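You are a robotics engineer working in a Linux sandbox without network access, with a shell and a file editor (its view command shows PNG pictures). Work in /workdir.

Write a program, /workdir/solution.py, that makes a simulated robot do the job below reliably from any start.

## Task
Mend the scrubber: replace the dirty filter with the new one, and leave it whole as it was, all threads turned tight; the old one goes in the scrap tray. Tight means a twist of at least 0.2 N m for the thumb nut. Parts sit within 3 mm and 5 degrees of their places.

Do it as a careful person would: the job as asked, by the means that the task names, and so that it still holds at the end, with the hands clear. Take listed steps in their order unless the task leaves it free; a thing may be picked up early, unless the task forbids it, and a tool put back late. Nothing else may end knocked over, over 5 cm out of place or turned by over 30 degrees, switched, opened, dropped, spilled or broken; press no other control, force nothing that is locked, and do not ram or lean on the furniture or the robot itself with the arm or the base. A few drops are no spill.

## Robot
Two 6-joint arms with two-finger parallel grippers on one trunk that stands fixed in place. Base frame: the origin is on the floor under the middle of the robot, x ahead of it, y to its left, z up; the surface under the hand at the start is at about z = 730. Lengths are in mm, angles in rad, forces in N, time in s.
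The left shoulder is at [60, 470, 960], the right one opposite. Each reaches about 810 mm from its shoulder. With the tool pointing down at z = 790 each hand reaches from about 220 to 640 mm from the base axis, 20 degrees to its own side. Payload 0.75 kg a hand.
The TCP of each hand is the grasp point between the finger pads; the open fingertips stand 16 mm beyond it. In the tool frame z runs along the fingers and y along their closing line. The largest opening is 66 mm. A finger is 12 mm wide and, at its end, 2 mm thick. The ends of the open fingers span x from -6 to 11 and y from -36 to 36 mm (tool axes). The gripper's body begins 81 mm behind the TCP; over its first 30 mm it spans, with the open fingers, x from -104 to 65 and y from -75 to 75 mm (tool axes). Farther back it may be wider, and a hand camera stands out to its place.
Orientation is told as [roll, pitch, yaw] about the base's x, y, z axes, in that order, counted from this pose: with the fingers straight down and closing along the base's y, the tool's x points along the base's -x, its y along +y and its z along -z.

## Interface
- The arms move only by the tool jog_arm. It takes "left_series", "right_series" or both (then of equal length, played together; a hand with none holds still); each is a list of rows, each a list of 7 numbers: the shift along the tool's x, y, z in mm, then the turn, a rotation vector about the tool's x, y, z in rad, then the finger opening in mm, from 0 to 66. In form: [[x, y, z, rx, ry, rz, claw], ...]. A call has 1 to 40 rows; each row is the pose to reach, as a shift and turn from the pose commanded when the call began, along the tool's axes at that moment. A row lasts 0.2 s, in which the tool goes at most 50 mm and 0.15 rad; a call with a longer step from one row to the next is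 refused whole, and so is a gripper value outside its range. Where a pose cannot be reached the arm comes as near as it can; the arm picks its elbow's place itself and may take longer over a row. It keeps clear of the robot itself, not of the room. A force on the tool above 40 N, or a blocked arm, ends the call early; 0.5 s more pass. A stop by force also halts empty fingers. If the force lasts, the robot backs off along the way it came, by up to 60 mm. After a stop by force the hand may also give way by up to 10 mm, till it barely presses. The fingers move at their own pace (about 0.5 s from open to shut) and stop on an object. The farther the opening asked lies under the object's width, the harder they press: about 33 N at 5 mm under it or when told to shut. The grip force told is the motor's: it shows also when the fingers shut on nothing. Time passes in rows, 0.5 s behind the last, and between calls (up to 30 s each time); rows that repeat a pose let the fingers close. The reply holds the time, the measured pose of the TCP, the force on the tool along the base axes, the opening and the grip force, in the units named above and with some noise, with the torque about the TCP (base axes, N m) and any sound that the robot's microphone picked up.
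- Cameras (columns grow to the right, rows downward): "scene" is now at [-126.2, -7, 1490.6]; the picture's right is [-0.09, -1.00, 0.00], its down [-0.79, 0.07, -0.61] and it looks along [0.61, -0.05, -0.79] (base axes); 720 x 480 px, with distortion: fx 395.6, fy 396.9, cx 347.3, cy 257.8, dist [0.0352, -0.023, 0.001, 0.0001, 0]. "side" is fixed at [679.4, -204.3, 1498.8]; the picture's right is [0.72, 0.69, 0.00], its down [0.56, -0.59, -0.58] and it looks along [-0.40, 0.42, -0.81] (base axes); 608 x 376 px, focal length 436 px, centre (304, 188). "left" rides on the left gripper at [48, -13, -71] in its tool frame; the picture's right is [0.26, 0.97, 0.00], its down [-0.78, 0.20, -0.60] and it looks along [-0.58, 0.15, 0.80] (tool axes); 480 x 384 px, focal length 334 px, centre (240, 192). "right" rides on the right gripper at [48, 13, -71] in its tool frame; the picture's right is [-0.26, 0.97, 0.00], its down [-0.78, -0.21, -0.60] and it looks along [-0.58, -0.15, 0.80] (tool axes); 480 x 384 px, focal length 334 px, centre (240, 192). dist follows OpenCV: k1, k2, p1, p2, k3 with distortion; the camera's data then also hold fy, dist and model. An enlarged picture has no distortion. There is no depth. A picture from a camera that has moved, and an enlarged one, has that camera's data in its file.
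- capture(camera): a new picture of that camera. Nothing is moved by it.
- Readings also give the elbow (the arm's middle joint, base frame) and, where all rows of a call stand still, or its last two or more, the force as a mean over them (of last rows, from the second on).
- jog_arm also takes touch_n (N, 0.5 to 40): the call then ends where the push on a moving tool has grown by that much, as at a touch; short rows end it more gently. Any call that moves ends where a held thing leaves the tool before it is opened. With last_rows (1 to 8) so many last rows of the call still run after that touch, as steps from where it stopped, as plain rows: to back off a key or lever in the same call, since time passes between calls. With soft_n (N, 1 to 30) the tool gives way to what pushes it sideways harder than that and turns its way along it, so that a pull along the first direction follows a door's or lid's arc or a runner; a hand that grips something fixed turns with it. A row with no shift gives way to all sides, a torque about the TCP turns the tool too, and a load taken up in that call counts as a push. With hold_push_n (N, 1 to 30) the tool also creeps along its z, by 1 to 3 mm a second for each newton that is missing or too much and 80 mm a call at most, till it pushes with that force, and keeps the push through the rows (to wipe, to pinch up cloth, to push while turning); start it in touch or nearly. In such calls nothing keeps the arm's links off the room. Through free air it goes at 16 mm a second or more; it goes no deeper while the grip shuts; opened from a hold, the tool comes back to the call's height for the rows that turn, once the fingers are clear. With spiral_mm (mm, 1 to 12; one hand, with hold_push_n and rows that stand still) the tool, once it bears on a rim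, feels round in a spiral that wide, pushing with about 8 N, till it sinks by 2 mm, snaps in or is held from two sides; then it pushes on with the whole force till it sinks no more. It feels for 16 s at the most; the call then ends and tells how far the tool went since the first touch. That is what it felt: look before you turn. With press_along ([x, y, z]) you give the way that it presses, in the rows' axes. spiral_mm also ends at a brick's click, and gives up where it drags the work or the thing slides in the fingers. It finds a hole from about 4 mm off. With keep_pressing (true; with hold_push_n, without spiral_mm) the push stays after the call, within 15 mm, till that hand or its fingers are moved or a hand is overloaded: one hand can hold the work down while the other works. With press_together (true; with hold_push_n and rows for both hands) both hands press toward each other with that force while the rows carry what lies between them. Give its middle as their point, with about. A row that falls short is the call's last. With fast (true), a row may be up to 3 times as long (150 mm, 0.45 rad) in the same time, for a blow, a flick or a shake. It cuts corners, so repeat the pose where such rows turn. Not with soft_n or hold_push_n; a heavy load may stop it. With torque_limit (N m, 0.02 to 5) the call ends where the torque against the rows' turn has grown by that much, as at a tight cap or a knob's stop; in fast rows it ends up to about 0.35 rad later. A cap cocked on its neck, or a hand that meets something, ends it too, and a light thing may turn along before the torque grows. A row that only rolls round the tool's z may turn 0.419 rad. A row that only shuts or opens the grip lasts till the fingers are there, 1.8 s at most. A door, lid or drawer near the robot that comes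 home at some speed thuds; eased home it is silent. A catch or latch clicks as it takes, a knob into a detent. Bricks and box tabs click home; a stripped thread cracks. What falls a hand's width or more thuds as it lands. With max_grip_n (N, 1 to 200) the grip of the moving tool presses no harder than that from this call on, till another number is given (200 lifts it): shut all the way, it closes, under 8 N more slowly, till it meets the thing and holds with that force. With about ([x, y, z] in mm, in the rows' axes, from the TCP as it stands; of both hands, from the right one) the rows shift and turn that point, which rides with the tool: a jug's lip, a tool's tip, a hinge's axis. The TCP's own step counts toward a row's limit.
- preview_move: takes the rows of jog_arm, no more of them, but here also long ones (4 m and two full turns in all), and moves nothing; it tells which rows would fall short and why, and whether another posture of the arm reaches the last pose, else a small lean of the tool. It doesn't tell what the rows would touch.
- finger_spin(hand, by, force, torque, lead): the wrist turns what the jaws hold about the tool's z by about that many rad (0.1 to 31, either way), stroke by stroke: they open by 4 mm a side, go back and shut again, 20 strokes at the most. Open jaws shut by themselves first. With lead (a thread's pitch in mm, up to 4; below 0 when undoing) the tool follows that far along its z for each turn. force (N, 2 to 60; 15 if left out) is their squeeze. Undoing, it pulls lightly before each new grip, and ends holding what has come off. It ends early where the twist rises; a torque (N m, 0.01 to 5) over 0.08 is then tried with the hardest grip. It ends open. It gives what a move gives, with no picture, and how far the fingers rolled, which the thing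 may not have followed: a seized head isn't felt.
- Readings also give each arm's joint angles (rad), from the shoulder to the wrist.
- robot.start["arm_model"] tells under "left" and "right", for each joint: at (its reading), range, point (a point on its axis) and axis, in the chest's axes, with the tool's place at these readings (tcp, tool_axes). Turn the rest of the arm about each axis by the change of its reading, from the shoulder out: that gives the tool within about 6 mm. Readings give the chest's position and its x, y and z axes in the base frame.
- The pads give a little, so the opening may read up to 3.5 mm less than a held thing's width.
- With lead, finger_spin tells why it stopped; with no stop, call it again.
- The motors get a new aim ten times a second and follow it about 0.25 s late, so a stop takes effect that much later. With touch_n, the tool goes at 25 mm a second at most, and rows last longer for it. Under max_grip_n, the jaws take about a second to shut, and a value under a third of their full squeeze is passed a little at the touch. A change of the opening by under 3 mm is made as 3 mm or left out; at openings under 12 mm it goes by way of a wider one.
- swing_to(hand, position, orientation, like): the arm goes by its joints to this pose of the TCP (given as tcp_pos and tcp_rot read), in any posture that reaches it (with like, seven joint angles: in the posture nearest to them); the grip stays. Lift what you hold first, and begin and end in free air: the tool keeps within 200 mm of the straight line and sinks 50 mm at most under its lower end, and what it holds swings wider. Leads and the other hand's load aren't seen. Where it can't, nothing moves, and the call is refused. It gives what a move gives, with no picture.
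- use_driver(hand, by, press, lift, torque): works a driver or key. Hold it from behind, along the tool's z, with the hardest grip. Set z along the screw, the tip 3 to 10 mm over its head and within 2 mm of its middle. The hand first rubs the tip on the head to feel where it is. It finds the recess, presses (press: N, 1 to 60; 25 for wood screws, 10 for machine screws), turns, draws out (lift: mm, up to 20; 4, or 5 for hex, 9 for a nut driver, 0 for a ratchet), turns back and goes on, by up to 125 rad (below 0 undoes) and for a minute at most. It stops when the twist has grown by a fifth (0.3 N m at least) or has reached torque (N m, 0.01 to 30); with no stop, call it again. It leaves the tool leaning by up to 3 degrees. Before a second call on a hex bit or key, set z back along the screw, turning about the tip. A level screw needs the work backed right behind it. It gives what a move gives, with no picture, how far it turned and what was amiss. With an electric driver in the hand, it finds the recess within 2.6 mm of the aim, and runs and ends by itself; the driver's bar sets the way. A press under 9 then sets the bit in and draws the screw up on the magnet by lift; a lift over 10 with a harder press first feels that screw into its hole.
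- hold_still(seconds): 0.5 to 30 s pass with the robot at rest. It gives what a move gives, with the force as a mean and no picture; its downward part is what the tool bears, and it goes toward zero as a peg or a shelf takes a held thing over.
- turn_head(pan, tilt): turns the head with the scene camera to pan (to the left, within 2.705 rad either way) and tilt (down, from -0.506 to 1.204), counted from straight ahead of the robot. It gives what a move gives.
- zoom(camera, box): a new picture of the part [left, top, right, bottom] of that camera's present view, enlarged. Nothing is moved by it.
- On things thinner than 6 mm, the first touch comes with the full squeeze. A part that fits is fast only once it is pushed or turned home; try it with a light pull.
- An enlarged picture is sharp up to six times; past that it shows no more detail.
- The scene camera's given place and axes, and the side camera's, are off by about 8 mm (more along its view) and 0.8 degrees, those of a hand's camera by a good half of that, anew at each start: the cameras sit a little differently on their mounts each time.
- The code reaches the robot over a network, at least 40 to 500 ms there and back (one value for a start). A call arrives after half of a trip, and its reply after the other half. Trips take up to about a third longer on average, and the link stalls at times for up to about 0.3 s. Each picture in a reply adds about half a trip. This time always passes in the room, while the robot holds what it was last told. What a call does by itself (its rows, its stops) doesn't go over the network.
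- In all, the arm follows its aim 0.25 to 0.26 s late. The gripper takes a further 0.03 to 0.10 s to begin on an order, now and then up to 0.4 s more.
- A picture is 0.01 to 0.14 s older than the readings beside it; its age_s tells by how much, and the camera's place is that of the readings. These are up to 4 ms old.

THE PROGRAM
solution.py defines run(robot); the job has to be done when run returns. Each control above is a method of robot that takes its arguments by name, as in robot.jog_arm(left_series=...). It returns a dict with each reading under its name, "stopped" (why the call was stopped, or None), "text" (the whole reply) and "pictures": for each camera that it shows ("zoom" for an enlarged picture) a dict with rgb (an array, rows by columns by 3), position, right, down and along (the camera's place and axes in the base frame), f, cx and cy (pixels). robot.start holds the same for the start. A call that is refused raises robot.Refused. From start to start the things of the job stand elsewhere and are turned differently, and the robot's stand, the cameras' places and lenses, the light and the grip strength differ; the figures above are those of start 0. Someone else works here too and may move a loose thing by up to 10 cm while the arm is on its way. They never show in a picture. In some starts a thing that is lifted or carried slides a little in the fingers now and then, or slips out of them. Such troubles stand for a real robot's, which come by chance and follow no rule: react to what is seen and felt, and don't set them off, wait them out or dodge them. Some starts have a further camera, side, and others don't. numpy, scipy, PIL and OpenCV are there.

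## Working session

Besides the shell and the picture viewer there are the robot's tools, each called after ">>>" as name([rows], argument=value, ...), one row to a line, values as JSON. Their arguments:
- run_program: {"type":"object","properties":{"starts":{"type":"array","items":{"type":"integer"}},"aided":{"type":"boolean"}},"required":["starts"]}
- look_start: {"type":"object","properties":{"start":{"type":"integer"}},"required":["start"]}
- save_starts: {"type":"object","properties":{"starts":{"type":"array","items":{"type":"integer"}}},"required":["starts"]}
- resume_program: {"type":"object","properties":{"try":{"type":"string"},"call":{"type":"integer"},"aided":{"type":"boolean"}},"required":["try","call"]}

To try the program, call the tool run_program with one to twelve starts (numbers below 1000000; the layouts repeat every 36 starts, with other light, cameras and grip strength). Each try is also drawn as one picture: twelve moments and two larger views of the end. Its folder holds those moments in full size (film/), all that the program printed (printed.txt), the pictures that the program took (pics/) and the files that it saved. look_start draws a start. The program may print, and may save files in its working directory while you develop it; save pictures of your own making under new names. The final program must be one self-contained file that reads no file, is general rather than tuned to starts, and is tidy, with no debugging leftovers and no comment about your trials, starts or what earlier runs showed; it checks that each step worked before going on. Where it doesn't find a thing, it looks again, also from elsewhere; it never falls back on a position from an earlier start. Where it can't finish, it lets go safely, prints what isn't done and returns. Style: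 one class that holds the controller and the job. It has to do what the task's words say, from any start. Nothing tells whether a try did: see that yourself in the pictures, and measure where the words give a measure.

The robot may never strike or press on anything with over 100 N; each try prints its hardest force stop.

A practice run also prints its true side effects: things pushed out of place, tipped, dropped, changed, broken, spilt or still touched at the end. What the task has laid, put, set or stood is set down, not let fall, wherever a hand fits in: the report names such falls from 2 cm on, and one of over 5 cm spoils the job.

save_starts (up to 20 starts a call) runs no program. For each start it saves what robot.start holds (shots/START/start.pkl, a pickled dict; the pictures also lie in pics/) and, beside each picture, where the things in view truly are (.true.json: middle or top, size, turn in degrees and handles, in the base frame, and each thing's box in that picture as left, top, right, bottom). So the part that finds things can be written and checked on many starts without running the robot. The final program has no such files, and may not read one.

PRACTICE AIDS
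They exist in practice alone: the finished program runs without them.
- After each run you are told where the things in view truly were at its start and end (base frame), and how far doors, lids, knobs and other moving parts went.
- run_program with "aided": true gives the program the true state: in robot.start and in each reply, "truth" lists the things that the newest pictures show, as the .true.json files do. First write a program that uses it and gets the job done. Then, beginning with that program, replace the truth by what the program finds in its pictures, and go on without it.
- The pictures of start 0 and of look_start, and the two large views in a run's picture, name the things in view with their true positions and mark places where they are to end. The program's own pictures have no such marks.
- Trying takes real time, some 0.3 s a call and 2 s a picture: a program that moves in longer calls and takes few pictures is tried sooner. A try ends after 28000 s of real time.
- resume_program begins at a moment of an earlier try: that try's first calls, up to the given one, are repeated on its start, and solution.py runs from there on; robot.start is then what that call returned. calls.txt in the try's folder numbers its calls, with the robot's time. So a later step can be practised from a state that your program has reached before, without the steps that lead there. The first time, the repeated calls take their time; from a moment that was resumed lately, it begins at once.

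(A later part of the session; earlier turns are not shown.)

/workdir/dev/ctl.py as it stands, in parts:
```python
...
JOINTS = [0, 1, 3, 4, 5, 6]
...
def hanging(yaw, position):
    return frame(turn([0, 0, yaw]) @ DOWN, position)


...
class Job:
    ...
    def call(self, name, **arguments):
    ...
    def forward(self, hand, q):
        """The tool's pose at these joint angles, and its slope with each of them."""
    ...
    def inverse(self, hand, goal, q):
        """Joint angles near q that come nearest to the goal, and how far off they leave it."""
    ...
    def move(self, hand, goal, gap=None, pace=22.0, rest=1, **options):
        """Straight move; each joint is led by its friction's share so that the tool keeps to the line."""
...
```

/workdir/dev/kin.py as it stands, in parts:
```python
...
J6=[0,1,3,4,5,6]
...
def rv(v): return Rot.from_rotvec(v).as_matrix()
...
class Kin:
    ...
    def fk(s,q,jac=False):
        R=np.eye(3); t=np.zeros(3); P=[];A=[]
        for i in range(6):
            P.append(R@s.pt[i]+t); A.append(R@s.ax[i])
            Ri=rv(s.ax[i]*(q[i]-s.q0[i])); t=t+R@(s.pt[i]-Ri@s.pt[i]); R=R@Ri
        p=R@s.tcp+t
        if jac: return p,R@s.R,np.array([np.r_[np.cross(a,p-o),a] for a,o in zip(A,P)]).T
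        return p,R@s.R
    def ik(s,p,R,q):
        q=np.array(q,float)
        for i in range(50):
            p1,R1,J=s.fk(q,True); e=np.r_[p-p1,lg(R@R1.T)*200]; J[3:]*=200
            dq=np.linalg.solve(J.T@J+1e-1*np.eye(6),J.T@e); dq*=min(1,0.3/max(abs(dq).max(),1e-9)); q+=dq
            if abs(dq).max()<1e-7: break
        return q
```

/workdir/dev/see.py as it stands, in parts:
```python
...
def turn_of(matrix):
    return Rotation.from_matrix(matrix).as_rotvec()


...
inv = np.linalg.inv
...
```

>>> run_program(starts=[3], aided=true)

```text
start 3: the program crashed; ended at 23 s after 16 calls; force stops 0; side effects: none; picture: runs/005_start3/film.png
truly, at the start (base frame, mm): filter middle [490.0, -89.0, 748.0], turned 74.0 degrees; carbon cartridge middle [430.0, 35.0, 796.0], turned -90.0 degrees; scrubber fan middle [430.0, 35.0, 815.0], turned -90.0 degrees; thumb nut middle [430.0, 71.0, 829.0], turned -90.0 degrees; thumb nut middle [430.0, -1.0, 829.0], turned -90.0 degrees; dirty filter middle [430.0, 35.0, 776.0], turned -90.0 degrees; scrap top [450.0, 200.0, 743.0], turned -90.0 degrees; pump spray bottle middle [340.0, 317.0, 785.0], turned -90.0 degrees; scrap tray middle [450.0, 200.0, 751.0], turned -90.0 degrees; adhesive cap middle [272.0, 315.0, 742.0], turned -90.0 degrees; air scrubber base middle [430.0, 35.0, 785.0], turned -90.0 degrees; bed adhesive stick middle [340.0, 383.0, 773.0], turned -90.0 degrees; spray cap middle [272.0, 375.0, 743.0], turned -90.0 degrees; air scrubber project board middle [495.0, 35.0, 737.0], turned -90.0 degrees; cleaning caddy middle [375.0, -321.0, 747.0], turned -90.0 degrees; yellow cloth middle [479.0, 415.0, 756.0], its own corners [[490.0, 419.0, 735.0], [581.0, 361.0,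 772.0], [542.0, 378.0, 764.0], [406.0, 457.0, 731.0]], 22% lying open
truly, at the end (base frame, mm): filter middle [490.0, -89.0, 748.0], turned 74.0 degrees; carbon cartridge middle [430.0, 35.0, 796.0], turned -90.0 degrees; scrubber fan middle [430.0, 35.0, 815.0], turned -90.0 degrees; thumb nut middle [430.0, 71.0, 829.0], turned -90.0 degrees; thumb nut middle [430.0, -1.0, 829.0], turned -90.0 degrees; dirty filter middle [430.0, 35.0, 776.0], turned -90.0 degrees; scrap top [450.0, 200.0, 743.0], turned -90.0 degrees; air scrubber base middle [430.0, 35.0, 785.0], turned -90.0 degrees; air scrubber project board middle [495.0, 35.0, 737.0], turned -90.0 degrees; scrap tray middle [450.0, 200.0, 751.0], turned -90.0 degrees; scrubber leaflet middle [674.0, 35.0, 872.0], turned -90.0 degrees; cleaning caddy middle [375.0, -321.0, 747.0], turned -90.0 degrees; round dusting brush middle [552.0, -265.0, 773.0], turned -90.0 degrees; pump spray bottle middle [340.0, 317.0, 785.0], turned -90.0 degrees; motor lead plug middle [438.0, -507.0, 735.0], turned -90.0 degrees; switch lead plug middle [326.0, -547.0, 735.0], turned 180.0 degrees
 [ 1.8 -0.2  3.4] want [-16.8 -32.6 124.7   2.3 -91.9 -12.3] short [-0.7 -0.4  7.6 -1.4 -6.   2.8] [-1. -1.  1.  1. -1. -1.] fk [0.2 0.  0.5]
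1 1 err [ 0.1  0.7 -2.3] [ 1.9 -0.1 -0.7] want [-0.7 -0.4  7.6 -1.4 -6.   2.8] short [-0.5  0.1  7.4 -1.4 -6.1 -1.1] [-1. -1.  1. -1. -1.  1.] fk [0.2 0.2 0.1]
1 2 err [-1.  -0.5 -0.1] [ 2.1 -0.1 -6.2] want [-0.5  0.1  7.4 -1.4 -6.1 -1.1] short [ 2.3  0.2 -0.  -1.5  1.3 -3.7] [-1. -1.  1. -1. -1.  1.] fk [-0.5 -0.1  0.1]
2 0 err [-0.3  0.7 -4.3] [ 1.7  2.4 -7.6] want [ 35.3  -1.6 -28.7  -1.5  31.7  29.2] short [ -0.7  -0.2  14.8   0.7 -11.8  -8.3] [ 1. -1. -1. -1.  1.  1.] fk [-0.1  0.5 -0.4]
2 1 err [-0.5 -0.6  3.8] [-1.7  2.9  5. ] want [ -0.7  -0.2  14.8   0.7 -11.8  -8.3] short [  0.2   0.6 -13.8   3.3  13.8   5.1] [-1.  -1.   1.  -0.5 -1.  -1. ] fk [-0.1 -0.4  0.4]
2 2 err [ 0.1 -1.5  2.2] [-5.1 -1.6 -2.8] want [  0.2   0.6 -13.8   3.3  13.8   5.1] short [ 0.8  0.9 -9.   2.1  3.2 -2.1] [-0.9 -1.  -1.   1.   1.   1. ] fk [-0.1 -0.2  0.6]
3 0 err [ 1.1  1.8 -3.1] [0.2 1.3 2.4] want [ 1.6 -3.9 -2.9  2.1  1.8 -1.3] short [ -3.8  -2.5  15.    0.9 -11.6  -1.4] [ 1. -1. -1.  1.  1.  1.] fk [-0.2 -0.4  0.1]
3 1 err [-1.7 -0.9  0.9] [ 1.6 -0.3  0.5] want [ -3.8  -2.5  15.    0.9 -11.6  -1.4] short [ 3.8 -1.6 -0.1 -1.3  2.8  4.4] [-1.  -1.   1.   1.  -1.   0.4] fk [-0.2  0.3 -0.9]
3 2 err [ 0.4 -0.7  1. ] [-1.5 -0.2  1.5] want [ 3.8 -1.6 -0.1 -1.3  2.8  4.4] short [ 0.   3.3 -9.6  0.9  5.1  1.5] [ 1. -1.  1. -1.  1.  1.] fk [ 0.3 -0.1  0.8]
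4 0 err [ 2.1 -4.8 -3.1] [ 7.1  5.6 -4.4] want [  25.5  250.6 -515.4    0.9  255.4   27. ] short [  2.3  23.  -44.4  -0.   22.4  -2.1] [ 1.   1.  -1.  -0.4  1.   1. ] fk [-0.7 -0.2  0.1]
Traceback (most recent call last):
  File "solution.py", line 319, in run
    r=j.move('left',g); m=j.log[-1][1]; e=misfit(g,j.tool('left'))
  File "solution.py", line 293, in move
    reply = self.call('jog_arm', **{hand + '_series': rows}, **options)
  File "solution.py", line 228, in call
    reply = getattr(self.robot, name)(**arguments)
Refused: row 1 steps farther than a row can; nothing moved
```

```bash
cd /workdir; cut -c1-190 runs/005_start3/printed.txt | sed 's/  */ /g'
```

```text
0 0 err [ 2.5 -0.9 2.4] [-8.9 -7. 3. ] want [ -17. -28.4 198.3 -1.9 -178.2 -21.4] short [ -2.4 1.2 -10.3 0.7 -2.2 0.6] [-1. -1. 1. -1. -1. -1.] fk [ 0. 0.1 -0.2]
0 1 err [-0.6 -1. 1. ] [-1.9 1.5 2.2] want [ -2.4 1.2 -10.3 0.7 -2.2 0.6] short [ 1.1 2.1 -7.2 2.4 4.8 3.4] [-1. 1. -1. -0.6 -1. -1. ] fk [-0.3 -0. 0.3]
0 2 err [0.3 0.1 0.9] [-1.4 1.9 4.5] want [ 1.1 2.1 -7.2 2.4 4.8 3.4] short [-1.3 2. -6.9 2.3 5.1 3.2] [ 1. 1. -1. 1. 1. 1.] fk [-0.3 -0.5 0.4]
1 0 err [ 0.2 0.8 -2. ] [ 1.8 -0.2 3.4] want [-16.8 -32.6 124.7 2.3 -91.9 -12.3] short [-0.7 -0.4 7.6 -1.4 -6. 2.8] [-1. -1. 1. 1. -1. -1.] fk [0.2 0. 0.5]
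1 1 err [ 0.1 0.7 -2.3] [ 1.9 -0.1 -0.7] want [-0.7 -0.4 7.6 -1.4 -6. 2.8] short [-0.5 0.1 7.4 -1.4 -6.1 -1.1] [-1. -1. 1. -1. -1. 1.] fk [0.2 0.2 0.1]
1 2 err [-1. -0.5 -0.1] [ 2.1 -0.1 -6.2] want [-0.5 0.1 7.4 -1.4 -6.1 -1.1] short [ 2.3 0.2 -0. -1.5 1.3 -3.7] [-1. -1. 1. -1. -1. 1.] fk [-0.5 -0.1 0.1]
2 0 err [-0.3 0.7 -4.3] [ 1.7 2.4 -7.6] want [ 35.3 -1.6 -28.7 -1.5 31.7 29.2] short [ -0.7 -0.2 14.8 0.7 -11.8 -8.3] [ 1. -1. -1. -1. 1. 1.] fk [-0.1 0.5 -0.4]
2 1 err [-0.5 -0.6 3.8] [-1.7 2.9 5. ] want [ -0.7 -0.2 14.8 0.7 -11.8 -8.3] short [ 0.2 0.6 -13.8 3.3 13.8 5.1] [-1. -1. 1. -0.5 -1. -1. ] fk [-0.1 -0.4 0.4]
2 2 err [ 0.1 -1.5 2.2] [-5.1 -1.6 -2.8] want [ 0.2 0.6 -13.8 3.3 13.8 5.1] short [ 0.8 0.9 -9. 2.1 3.2 -2.1] [-0.9 -1. -1. 1. 1. 1. ] fk [-0.1 -0.2 0.6]
3 0 err [ 1.1 1.8 -3.1] [0.2 1.3 2.4] want [ 1.6 -3.9 -2.9 2.1 1.8 -1.3] short [ -3.8 -2.5 15. 0.9 -11.6 -1.4] [ 1. -1. -1. 1. 1. 1.] fk [-0.2 -0.4 0.1]
3 1 err [-1.7 -0.9 0.9] [ 1.6 -0.3 0.5] want [ -3.8 -2.5 15. 0.9 -11.6 -1.4] short [ 3.8 -1.6 -0.1 -1.3 2.8 4.4] [-1. -1. 1. 1. -1. 0.4] fk [-0.2 0.3 -0.9]
3 2 err [ 0.4 -0.7 1. ] [-1.5 -0.2 1.5] want [ 3.8 -1.6 -0.1 -1.3 2.8 4.4] short [ 0. 3.3 -9.6 0.9 5.1 1.5] [ 1. -1. 1. -1. 1. 1.] fk [ 0.3 -0.1 0.8]
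4 0 err [ 2.1 -4.8 -3.1] [ 7.1 5.6 -4.4] want [ 25.5 250.6 -515.4 0.9 255.4 27. ] short [ 2.3 23. -44.4 -0. 22.4 -2.1] [ 1. 1. -1. -0.4 1. 1. ] fk [-0.7 -0.2 0.1]
Traceback (most recent call last):
 File "solution.py", line 319, in run
 r=j.move('left',g); m=j.log[-1][1]; e=misfit(g,j.tool('left'))
 File "solution.py", line 293, in move
 reply = self.call('jog_arm', **{hand + '_series': rows}, **options)
 File "solution.py", line 228, in call
 reply = getattr(self.robot, name)(**arguments)
Refused: row 1 steps farther than a row can; nothing moved
```

```bash
cd /workdir/dev; cat > an1.py <<'EOF'
import pickle,sys
from kin import *
np.set_printoptions(precision=1,suppress=True,linewidth=200,floatmode='fixed')
log=pickle.load(open(sys.argv[1],'rb'))
st=log[0][2]; K=Kin(st['arm_model']['left'])
qc=K.q0.copy(); pc,Rc=K.fk(qc); qp=qc.copy(); qcp=qc.copy()
for n,k,r in log[1:]:
    if 'left_tcp_pos' not in r: continue
    if n=='jog_arm' and 'left_series' in k:
        row=np.array(k['left_series'][-1]); pc=pc+Rc@row[:3]; Rc=Rc@rv(row[3:6]); qc=K.ik(pc,Rc,qc)
    q=np.array(r['left_joint angles'])[J6]
    print(n[:4],r['time'],'%.2f'%q[2],'dc',(qc-qcp)*1e3,'dq',np.round((q-qp)*1e3).astype(int),'cmd-q',(qc-q)*1e3); qp=q; qcp=qc
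EOF
python3 an1.py ../runs/005_start3/log.pkl | sed 's/  */ /g'
```

```text
jog_ 2.9 1.35 dc [0.0 0.0 0.0 0.0 0.0 0.0] dq [ 0 0 1 -2 0 0] cmd-q [-0.0 -0.4 -0.7 1.8 -0.3 -0.5]
jog_ 7.0 0.41 dc [ -12.8 828.6 -921.0 0.7 95.1 1567.2] dq [ -12 834 -941 4 99 1564] cmd-q [-0.9 -5.8 19.3 -1.5 -4.2 2.7]
jog_ 8.5 0.61 dc [ -17.1 -63.0 201.3 -1.7 -179.6 -31.4] dq [ -14 -29 209 -2 -176 -22] cmd-q [ -3.9 -39.8 11.6 -1.2 -7.8 -6.7]
jog_ 9.6 0.61 dc [ -2.4 40.5 -18.9 0.7 -2.4 0.7] dq [-4 0 -3 -2 -7 -2] cmd-q [-2.3 0.7 -4.2 1.5 -3.2 -4.0]
jog_ 10.7 0.61 dc [ 7.2 2.0 -7.1 2.2 12.8 9.8] dq [2 0 0 0 0 0] cmd-q [ 2.9 2.7 -11.4 3.7 9.6 5.7]
jog_ 11.8 0.73 dc [ -21.6 -72.8 135.2 2.7 -100.8 -22.2] dq [-15 -32 117 4 -86 -16] cmd-q [ -3.7 -38.1 6.9 2.4 -5.2 -0.5]
jog_ 12.9 0.73 dc [-0.7 -0.4 7.6 -4.5 -6.0 11.1] dq [ 0 -1 0 0 0 4] cmd-q [ -4.4 -37.5 14.5 -2.1 -11.2 6.6]
jog_ 14.1 0.73 dc [-0.5 0.1 7.3 -1.3 -6.1 -1.1] dq [-4 0 7 0 -8 3] cmd-q [ -0.9 -37.4 14.8 -3.4 -9.3 2.5]
jog_ 15.4 0.69 dc [ 39.5 -1.9 -41.1 -2.1 42.8 33.1] dq [ 37 -2 -44 -2 43 37] cmd-q [ 1.7 -37.3 17.7 -3.5 -9.5 -1.4]
jog_ 16.5 0.72 dc [ -7.1 0.5 18.7 0.8 -16.3 -16.6] dq [ -2 0 30 -2 -24 -13] cmd-q [ -3.4 -36.8 6.3 -0.7 -1.8 -5.0]
jog_ 17.6 0.72 dc [ 0.2 0.6 -15.9 3.3 15.9 10.8] dq [ 0 0 -5 0 10 7] cmd-q [ -3.2 -36.2 -4.6 2.6 4.1 -1.2]
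jog_ 19.0 0.70 dc [ 7.0 -5.3 -2.9 2.0 1.8 -1.2] dq [ 5 -2 -18 2 14 0] cmd-q [ -1.2 -39.5 10.5 2.6 -8.0 -2.4]
jog_ 20.1 0.71 dc [ -8.3 -2.0 20.7 0.9 -14.8 -1.4] dq [ -7 -2 14 2 -15 -5] cmd-q [ -2.4 -39.5 17.2 1.6 -7.8 1.1]
jog_ 21.2 0.72 dc [ 6.4 -1.6 -0.0 -3.1 4.9 4.4] dq [ 4 -3 11 -2 -2 2] cmd-q [ -0.1 -38.2 6.2 0.5 -1.0 3.6]
jog_ 22.5 0.25 dc [ 25.6 266.1 -473.3 0.5 230.9 27.4] dq [ 22 227 -472 0 232 30] cmd-q [ 3.5 1.0 4.9 1.0 -2.1 0.9]
```

```bash
cd /workdir/dev; cat > e3.py <<'EOF'
import pickle
np.set_printoptions(precision=1,suppress=True,linewidth=200)
def run(robot):
    j=Job(robot); a=j.arms['left']
    c=np.array([t for t in j.truth if t['name']=='air scrubber base'][0]['centre'])
    qc=[a.at.copy()]
    def go(q,n,rest=1):
        o=inv(j.forward('left',qc[0])[0]); rows=[]
        for i in range(1,n+1):
            T=o@j.forward('left',qc[0]+(q-qc[0])*i/n)[0]; rows.append([*T[:3,3],*turn_of(T[:3,:3]),66])
        j.call('jog_arm',left_series=np.array(rows+rows[-1:]*rest).tolist()); qc[0]=q.copy()
        return (q-np.array(j.reply['left_joint angles'])[JOINTS])*1e3
    try:
        j.move('right',hanging(0,[330,-300,1000]))
        q0=j.inverse('left',hanging(1.57,[c[0],c[1],900]),a.q)[0]
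        go(q0,25); out=[]
        for k,st,m in ((0,2,7),(1,7,9),(2,4,11),(3,2.5,7),(4,3,10),(5,3,7)):
            e=np.eye(6)[k]*1e-3; L=[]
            for s in [1]*m+[-1]*(m+3):
                q1=a.q[k]; r=go(qc[0]+e*st*s,1); L.append('%d/%d'%(round((a.q[k]-q1)*1e3),round(r[k])))
            out.append('J%d step %g dq/lag: '%(k,st)+' '.join(L))
        for k in (1,2,4):
            e=np.eye(6)[k]*1e-3; L=[]
            for n in (1,3,8,20):
                for s in (1,-1):
                    r=go(qc[0]+e*s*[0,60,50,0,40][k],max(n,2 if k==1 else 1)); L.append('%d'%round(r[k]))
                L.append('|')
            out.append('J%d ramps lag: '%k+' '.join(L))
        print('\n'.join(out))
    finally: pickle.dump(j.log,open('log.pkl','wb'))
EOF
(echo "from types import SimpleNamespace"; cat see.py ctl.py e3.py) > ../solution.py
```

```text
(no output)
```

>>> run_program(starts=[3,1], aided=true)

```text
start 3: the program ran to its end; ended at 203 s after 146 calls; force stops 0; side effects: none; picture: runs/006_start3/film.png
truly, at the start (base frame, mm): filter middle [490.0, -89.0, 748.0], turned 74.0 degrees; carbon cartridge middle [430.0, 35.0, 796.0], turned -90.0 degrees; scrubber fan middle [430.0, 35.0, 815.0], turned -90.0 degrees; thumb nut middle [430.0, 71.0, 829.0], turned -90.0 degrees; thumb nut middle [430.0, -1.0, 829.0], turned -90.0 degrees; dirty filter middle [430.0, 35.0, 776.0], turned -90.0 degrees; scrap top [450.0, 200.0, 743.0], turned -90.0 degrees; pump spray bottle middle [340.0, 317.0, 785.0], turned -90.0 degrees; scrap tray middle [450.0, 200.0, 751.0], turned -90.0 degrees; adhesive cap middle [272.0, 315.0, 742.0], turned -90.0 degrees; air scrubber base middle [430.0, 35.0, 785.0], turned -90.0 degrees; bed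 adhesive stick middle [340.0, 383.0, 773.0], turned -90.0 degrees; spray cap middle [272.0, 375.0, 743.0], turned -90.0 degrees; air scrubber project board middle [495.0, 35.0, 737.0], turned -90.0 degrees; cleaning caddy middle [375.0, -321.0, 747.0], turned -90.0 degrees; yellow cloth middle [479.0, 415.0, 756.0], its own corners [[490.0, 419.0, 735.0], [581.0, 361.0, 772.0], [542.0, 378.0, 764.0], [406.0, 457.0, 731.0]], 22% lying open
truly, at the end (base frame, mm): filter middle [490.0, -89.0, 748.0], turned 74.0 degrees; carbon cartridge middle [430.0, 35.0, 796.0], turned -90.0 degrees; scrubber fan middle [430.0, 35.0, 815.0], turned -90.0 degrees; thumb nut middle [430.0, 71.0, 829.0], turned -90.0 degrees; thumb nut middle [430.0, -1.0, 829.0], turned -90.0 degrees; dirty filter middle [430.0, 35.0, 776.0], turned -90.0 degrees; scrap top [450.0, 200.0, 743.0], turned -90.0 degrees; air scrubber base middle [430.0, 35.0, 785.0], turned -90.0 degrees; air scrubber project board middle [495.0, 35.0, 737.0], turned -90.0 degrees; scrap tray middle [450.0, 200.0, 751.0], turned -90.0 degrees; scrubber leaflet middle [674.0, 35.0, 872.0], turned -90.0 degrees; cleaning caddy middle [375.0, -321.0, 747.0], turned -90.0 degrees; round dusting brush middle [552.0, -265.0, 773.0], turned -90.0 degrees; pump spray bottle middle [340.0, 317.0, 785.0], turned -90.0 degrees; motor lead plug middle [438.0, -507.0, 735.0], turned -90.0 degrees; switch lead plug middle [326.0, -547.0, 735.0], turned 180.0 degrees
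J0 step 2 dq/lag: 0/2 0/4 2/5 5/1 3/2 1/2 3/0 0/-2 0/-4 0/-6 -3/-4 -2/-4 -4/-3 -4/-1 -2/-2 -1/-2 -2/-2
J1 step 7 dq/lag: 0/3 4/5 13/-1 1/5 11/1 0/8 9/7 1/14 11/8 5/-4 0/-11 0/-18 0/-25 0/-32 -1/-37 -1/-44 -4/-48 -1/-55 -17/-44 -9/-43 -11/-37
J2 step 4 dq/lag: 10/0 1/4 -1/8 14/-2 -8/10 -3/16 11/10 11/3 0/7 0/11 13/3 -4/2 -25/23 -5/24 0/20 -1/18 -7/21 0/17 -2/15 -3/14 -8/19 0/15 -11/21 -3/21 0/17
J3 step 2.5 dq/lag: 0/3 5/1 0/3 5/1 0/3 0/6 2/6 3/0 -3/1 0/-1 0/-4 0/-6 -3/-6 -7/-2 -3/-2 -1/-4 0/-7
J4 step 3 dq/lag: -1/2 1/5 11/-2 1/-1 5/-3 0/1 5/-1 -1/2 5/0 5/-2 1/-7 1/-10 -8/-6 -2/-7 6/-17 -7/-13 0/-16 0/-19 -3/-19 -8/-13 1/-18 -7/-14 -2/-15
J5 step 3 dq/lag: 0/5 7/1 0/4 0/7 5/5 0/8 6/6 0/3 0/0 0/-3 -7/1 0/-2 -2/-2 0/-5 0/-8 -8/-4 -7/0
J1 ramps lag: 5 -39 | 7 -39 | -5 -46 | -10 -43 |
J2 ramps lag: 7 25 | 11 -1 | 18 13 | 25 29 |
J4 ramps lag: -6 -19 | -1 -13 | -3 -20 | -3 -24 |

start 1: the program ran to its end; ended at 217 s after 146 calls; force stops 0; side effects: none; picture: runs/006_start1/film.png
truly, at the start (base frame, mm): filter middle [461.0, -3.0, 748.0], turned 141.0 degrees; carbon cartridge middle [430.0, 135.0, 796.0], turned -90.0 degrees; scrubber fan middle [430.0, 135.0, 815.0], turned -90.0 degrees; thumb nut middle [430.0, 171.0, 829.0], turned -90.0 degrees; thumb nut middle [430.0, 99.0, 829.0], turned -90.0 degrees; dirty filter middle [430.0, 135.0, 776.0], turned -90.0 degrees; scrap top [450.0, 300.0, 743.0], turned -90.0 degrees; air scrubber base middle [430.0, 135.0, 785.0], turned -90.0 degrees; pump spray bottle middle [340.0, 417.0, 785.0], turned -90.0 degrees; cleaning caddy middle [375.0, -221.0, 747.0], turned -90.0 degrees; round dusting brush middle [552.0, -165.0, 773.0], turned -90.0 degrees; air scrubber project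 board middle [495.0, 135.0, 737.0], turned -90.0 degrees; scrap tray middle [450.0, 300.0, 751.0], turned -90.0 degrees; bed adhesive stick middle [340.0, 483.0, 773.0], turned -90.0 degrees; adhesive cap middle [272.0, 415.0, 742.0], turned -90.0 degrees; spray cap middle [272.0, 475.0, 743.0], turned -90.0 degrees
truly, at the end (base frame, mm): filter middle [461.0, -3.0, 748.0], turned 141.0 degrees; carbon cartridge middle [430.0, 135.0, 796.0], turned -90.0 degrees; scrubber fan middle [430.0, 135.0, 815.0], turned -90.0 degrees; thumb nut middle [430.0, 171.0, 829.0], turned -90.0 degrees; thumb nut middle [430.0, 99.0, 829.0], turned -90.0 degrees; dirty filter middle [430.0, 135.0, 776.0], turned -90.0 degrees; scrap top [450.0, 300.0, 743.0], turned -90.0 degrees; air scrubber base middle [430.0, 135.0, 785.0], turned -90.0 degrees; air scrubber project board middle [495.0, 135.0, 737.0], turned -90.0 degrees; scrap tray middle [450.0, 300.0, 751.0], turned -90.0 degrees; scrubber leaflet middle [674.0, 135.0, 872.0], turned -90.0 degrees; cleaning caddy middle [375.0, -221.0, 747.0], turned -90.0 degrees; switch lead plug middle [326.0, -447.0, 735.0], turned 180.0 degrees; motor lead plug middle [438.0, -407.0, 735.0], turned -90.0 degrees; fan lead plug middle [238.0, -439.0, 735.0], turned 180.0 degrees; motor lead plug middle [282.0, -463.0, 735.0], turned 180.0 degrees
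J0 step 2 dq/lag: 1/1 0/3 3/2 3/0 4/-1 0/1 3/0 0/-2 0/-4 -1/-5 -2/-5 -5/-2 -2/-2 -2/-2 -2/-3 -2/-3 -2/-3
J1 step 7 dq/lag: 0/6 9/5 6/6 6/6 7/6 10/3 10/-1 2/5 11/1 0/-6 0/-13 0/-20 0/-27 0/-34 -2/-39 -3/-43 -14/-36 -2/-41 -3/-44 -11/-41 -11/-37
J2 step 4 dq/lag: 0/13 7/10 2/12 4/13 4/13 10/7 0/11 7/8 5/7 1/11 4/11 0/7 0/3 -7/6 -2/4 -2/2 -5/3 -7/6 -7/9 -2/7 -1/4 0/0 -5/2 -5/3 -8/6
J3 step 2.5 dq/lag: -1/6 0/9 8/3 0/6 1/8 0/11 0/13 1/11 0/8 0/6 0/3 0/-1 -8/5 0/3 -1/0 -2/-1 0/-4
J4 step 3 dq/lag: 1/-3 -1/0 0/3 3/3 12/-6 0/-3 0/0 3/1 1/2 10/-5 0/-8 -2/-9 0/-12 0/-15 -10/-8 0/-11 0/-14 -2/-15 -11/-8 -1/-9 0/-12 0/-15 -4/-15
J5 step 3 dq/lag: 1/1 0/4 7/0 0/3 0/6 9/0 0/3 0/0 0/-3 0/-6 -3/-6 0/-9 0/-12 -8/-6 -4/-5 0/-8 -8/-4
J1 ramps lag: 9 -32 | 3 -36 | 5 -37 | 2 -43 |
J2 ramps lag: 17 8 | 11 1 | 19 1 | 14 2 |
J4 ramps lag: 3 -4 | 5 -4 | -1 -6 | -8 -11 |
```

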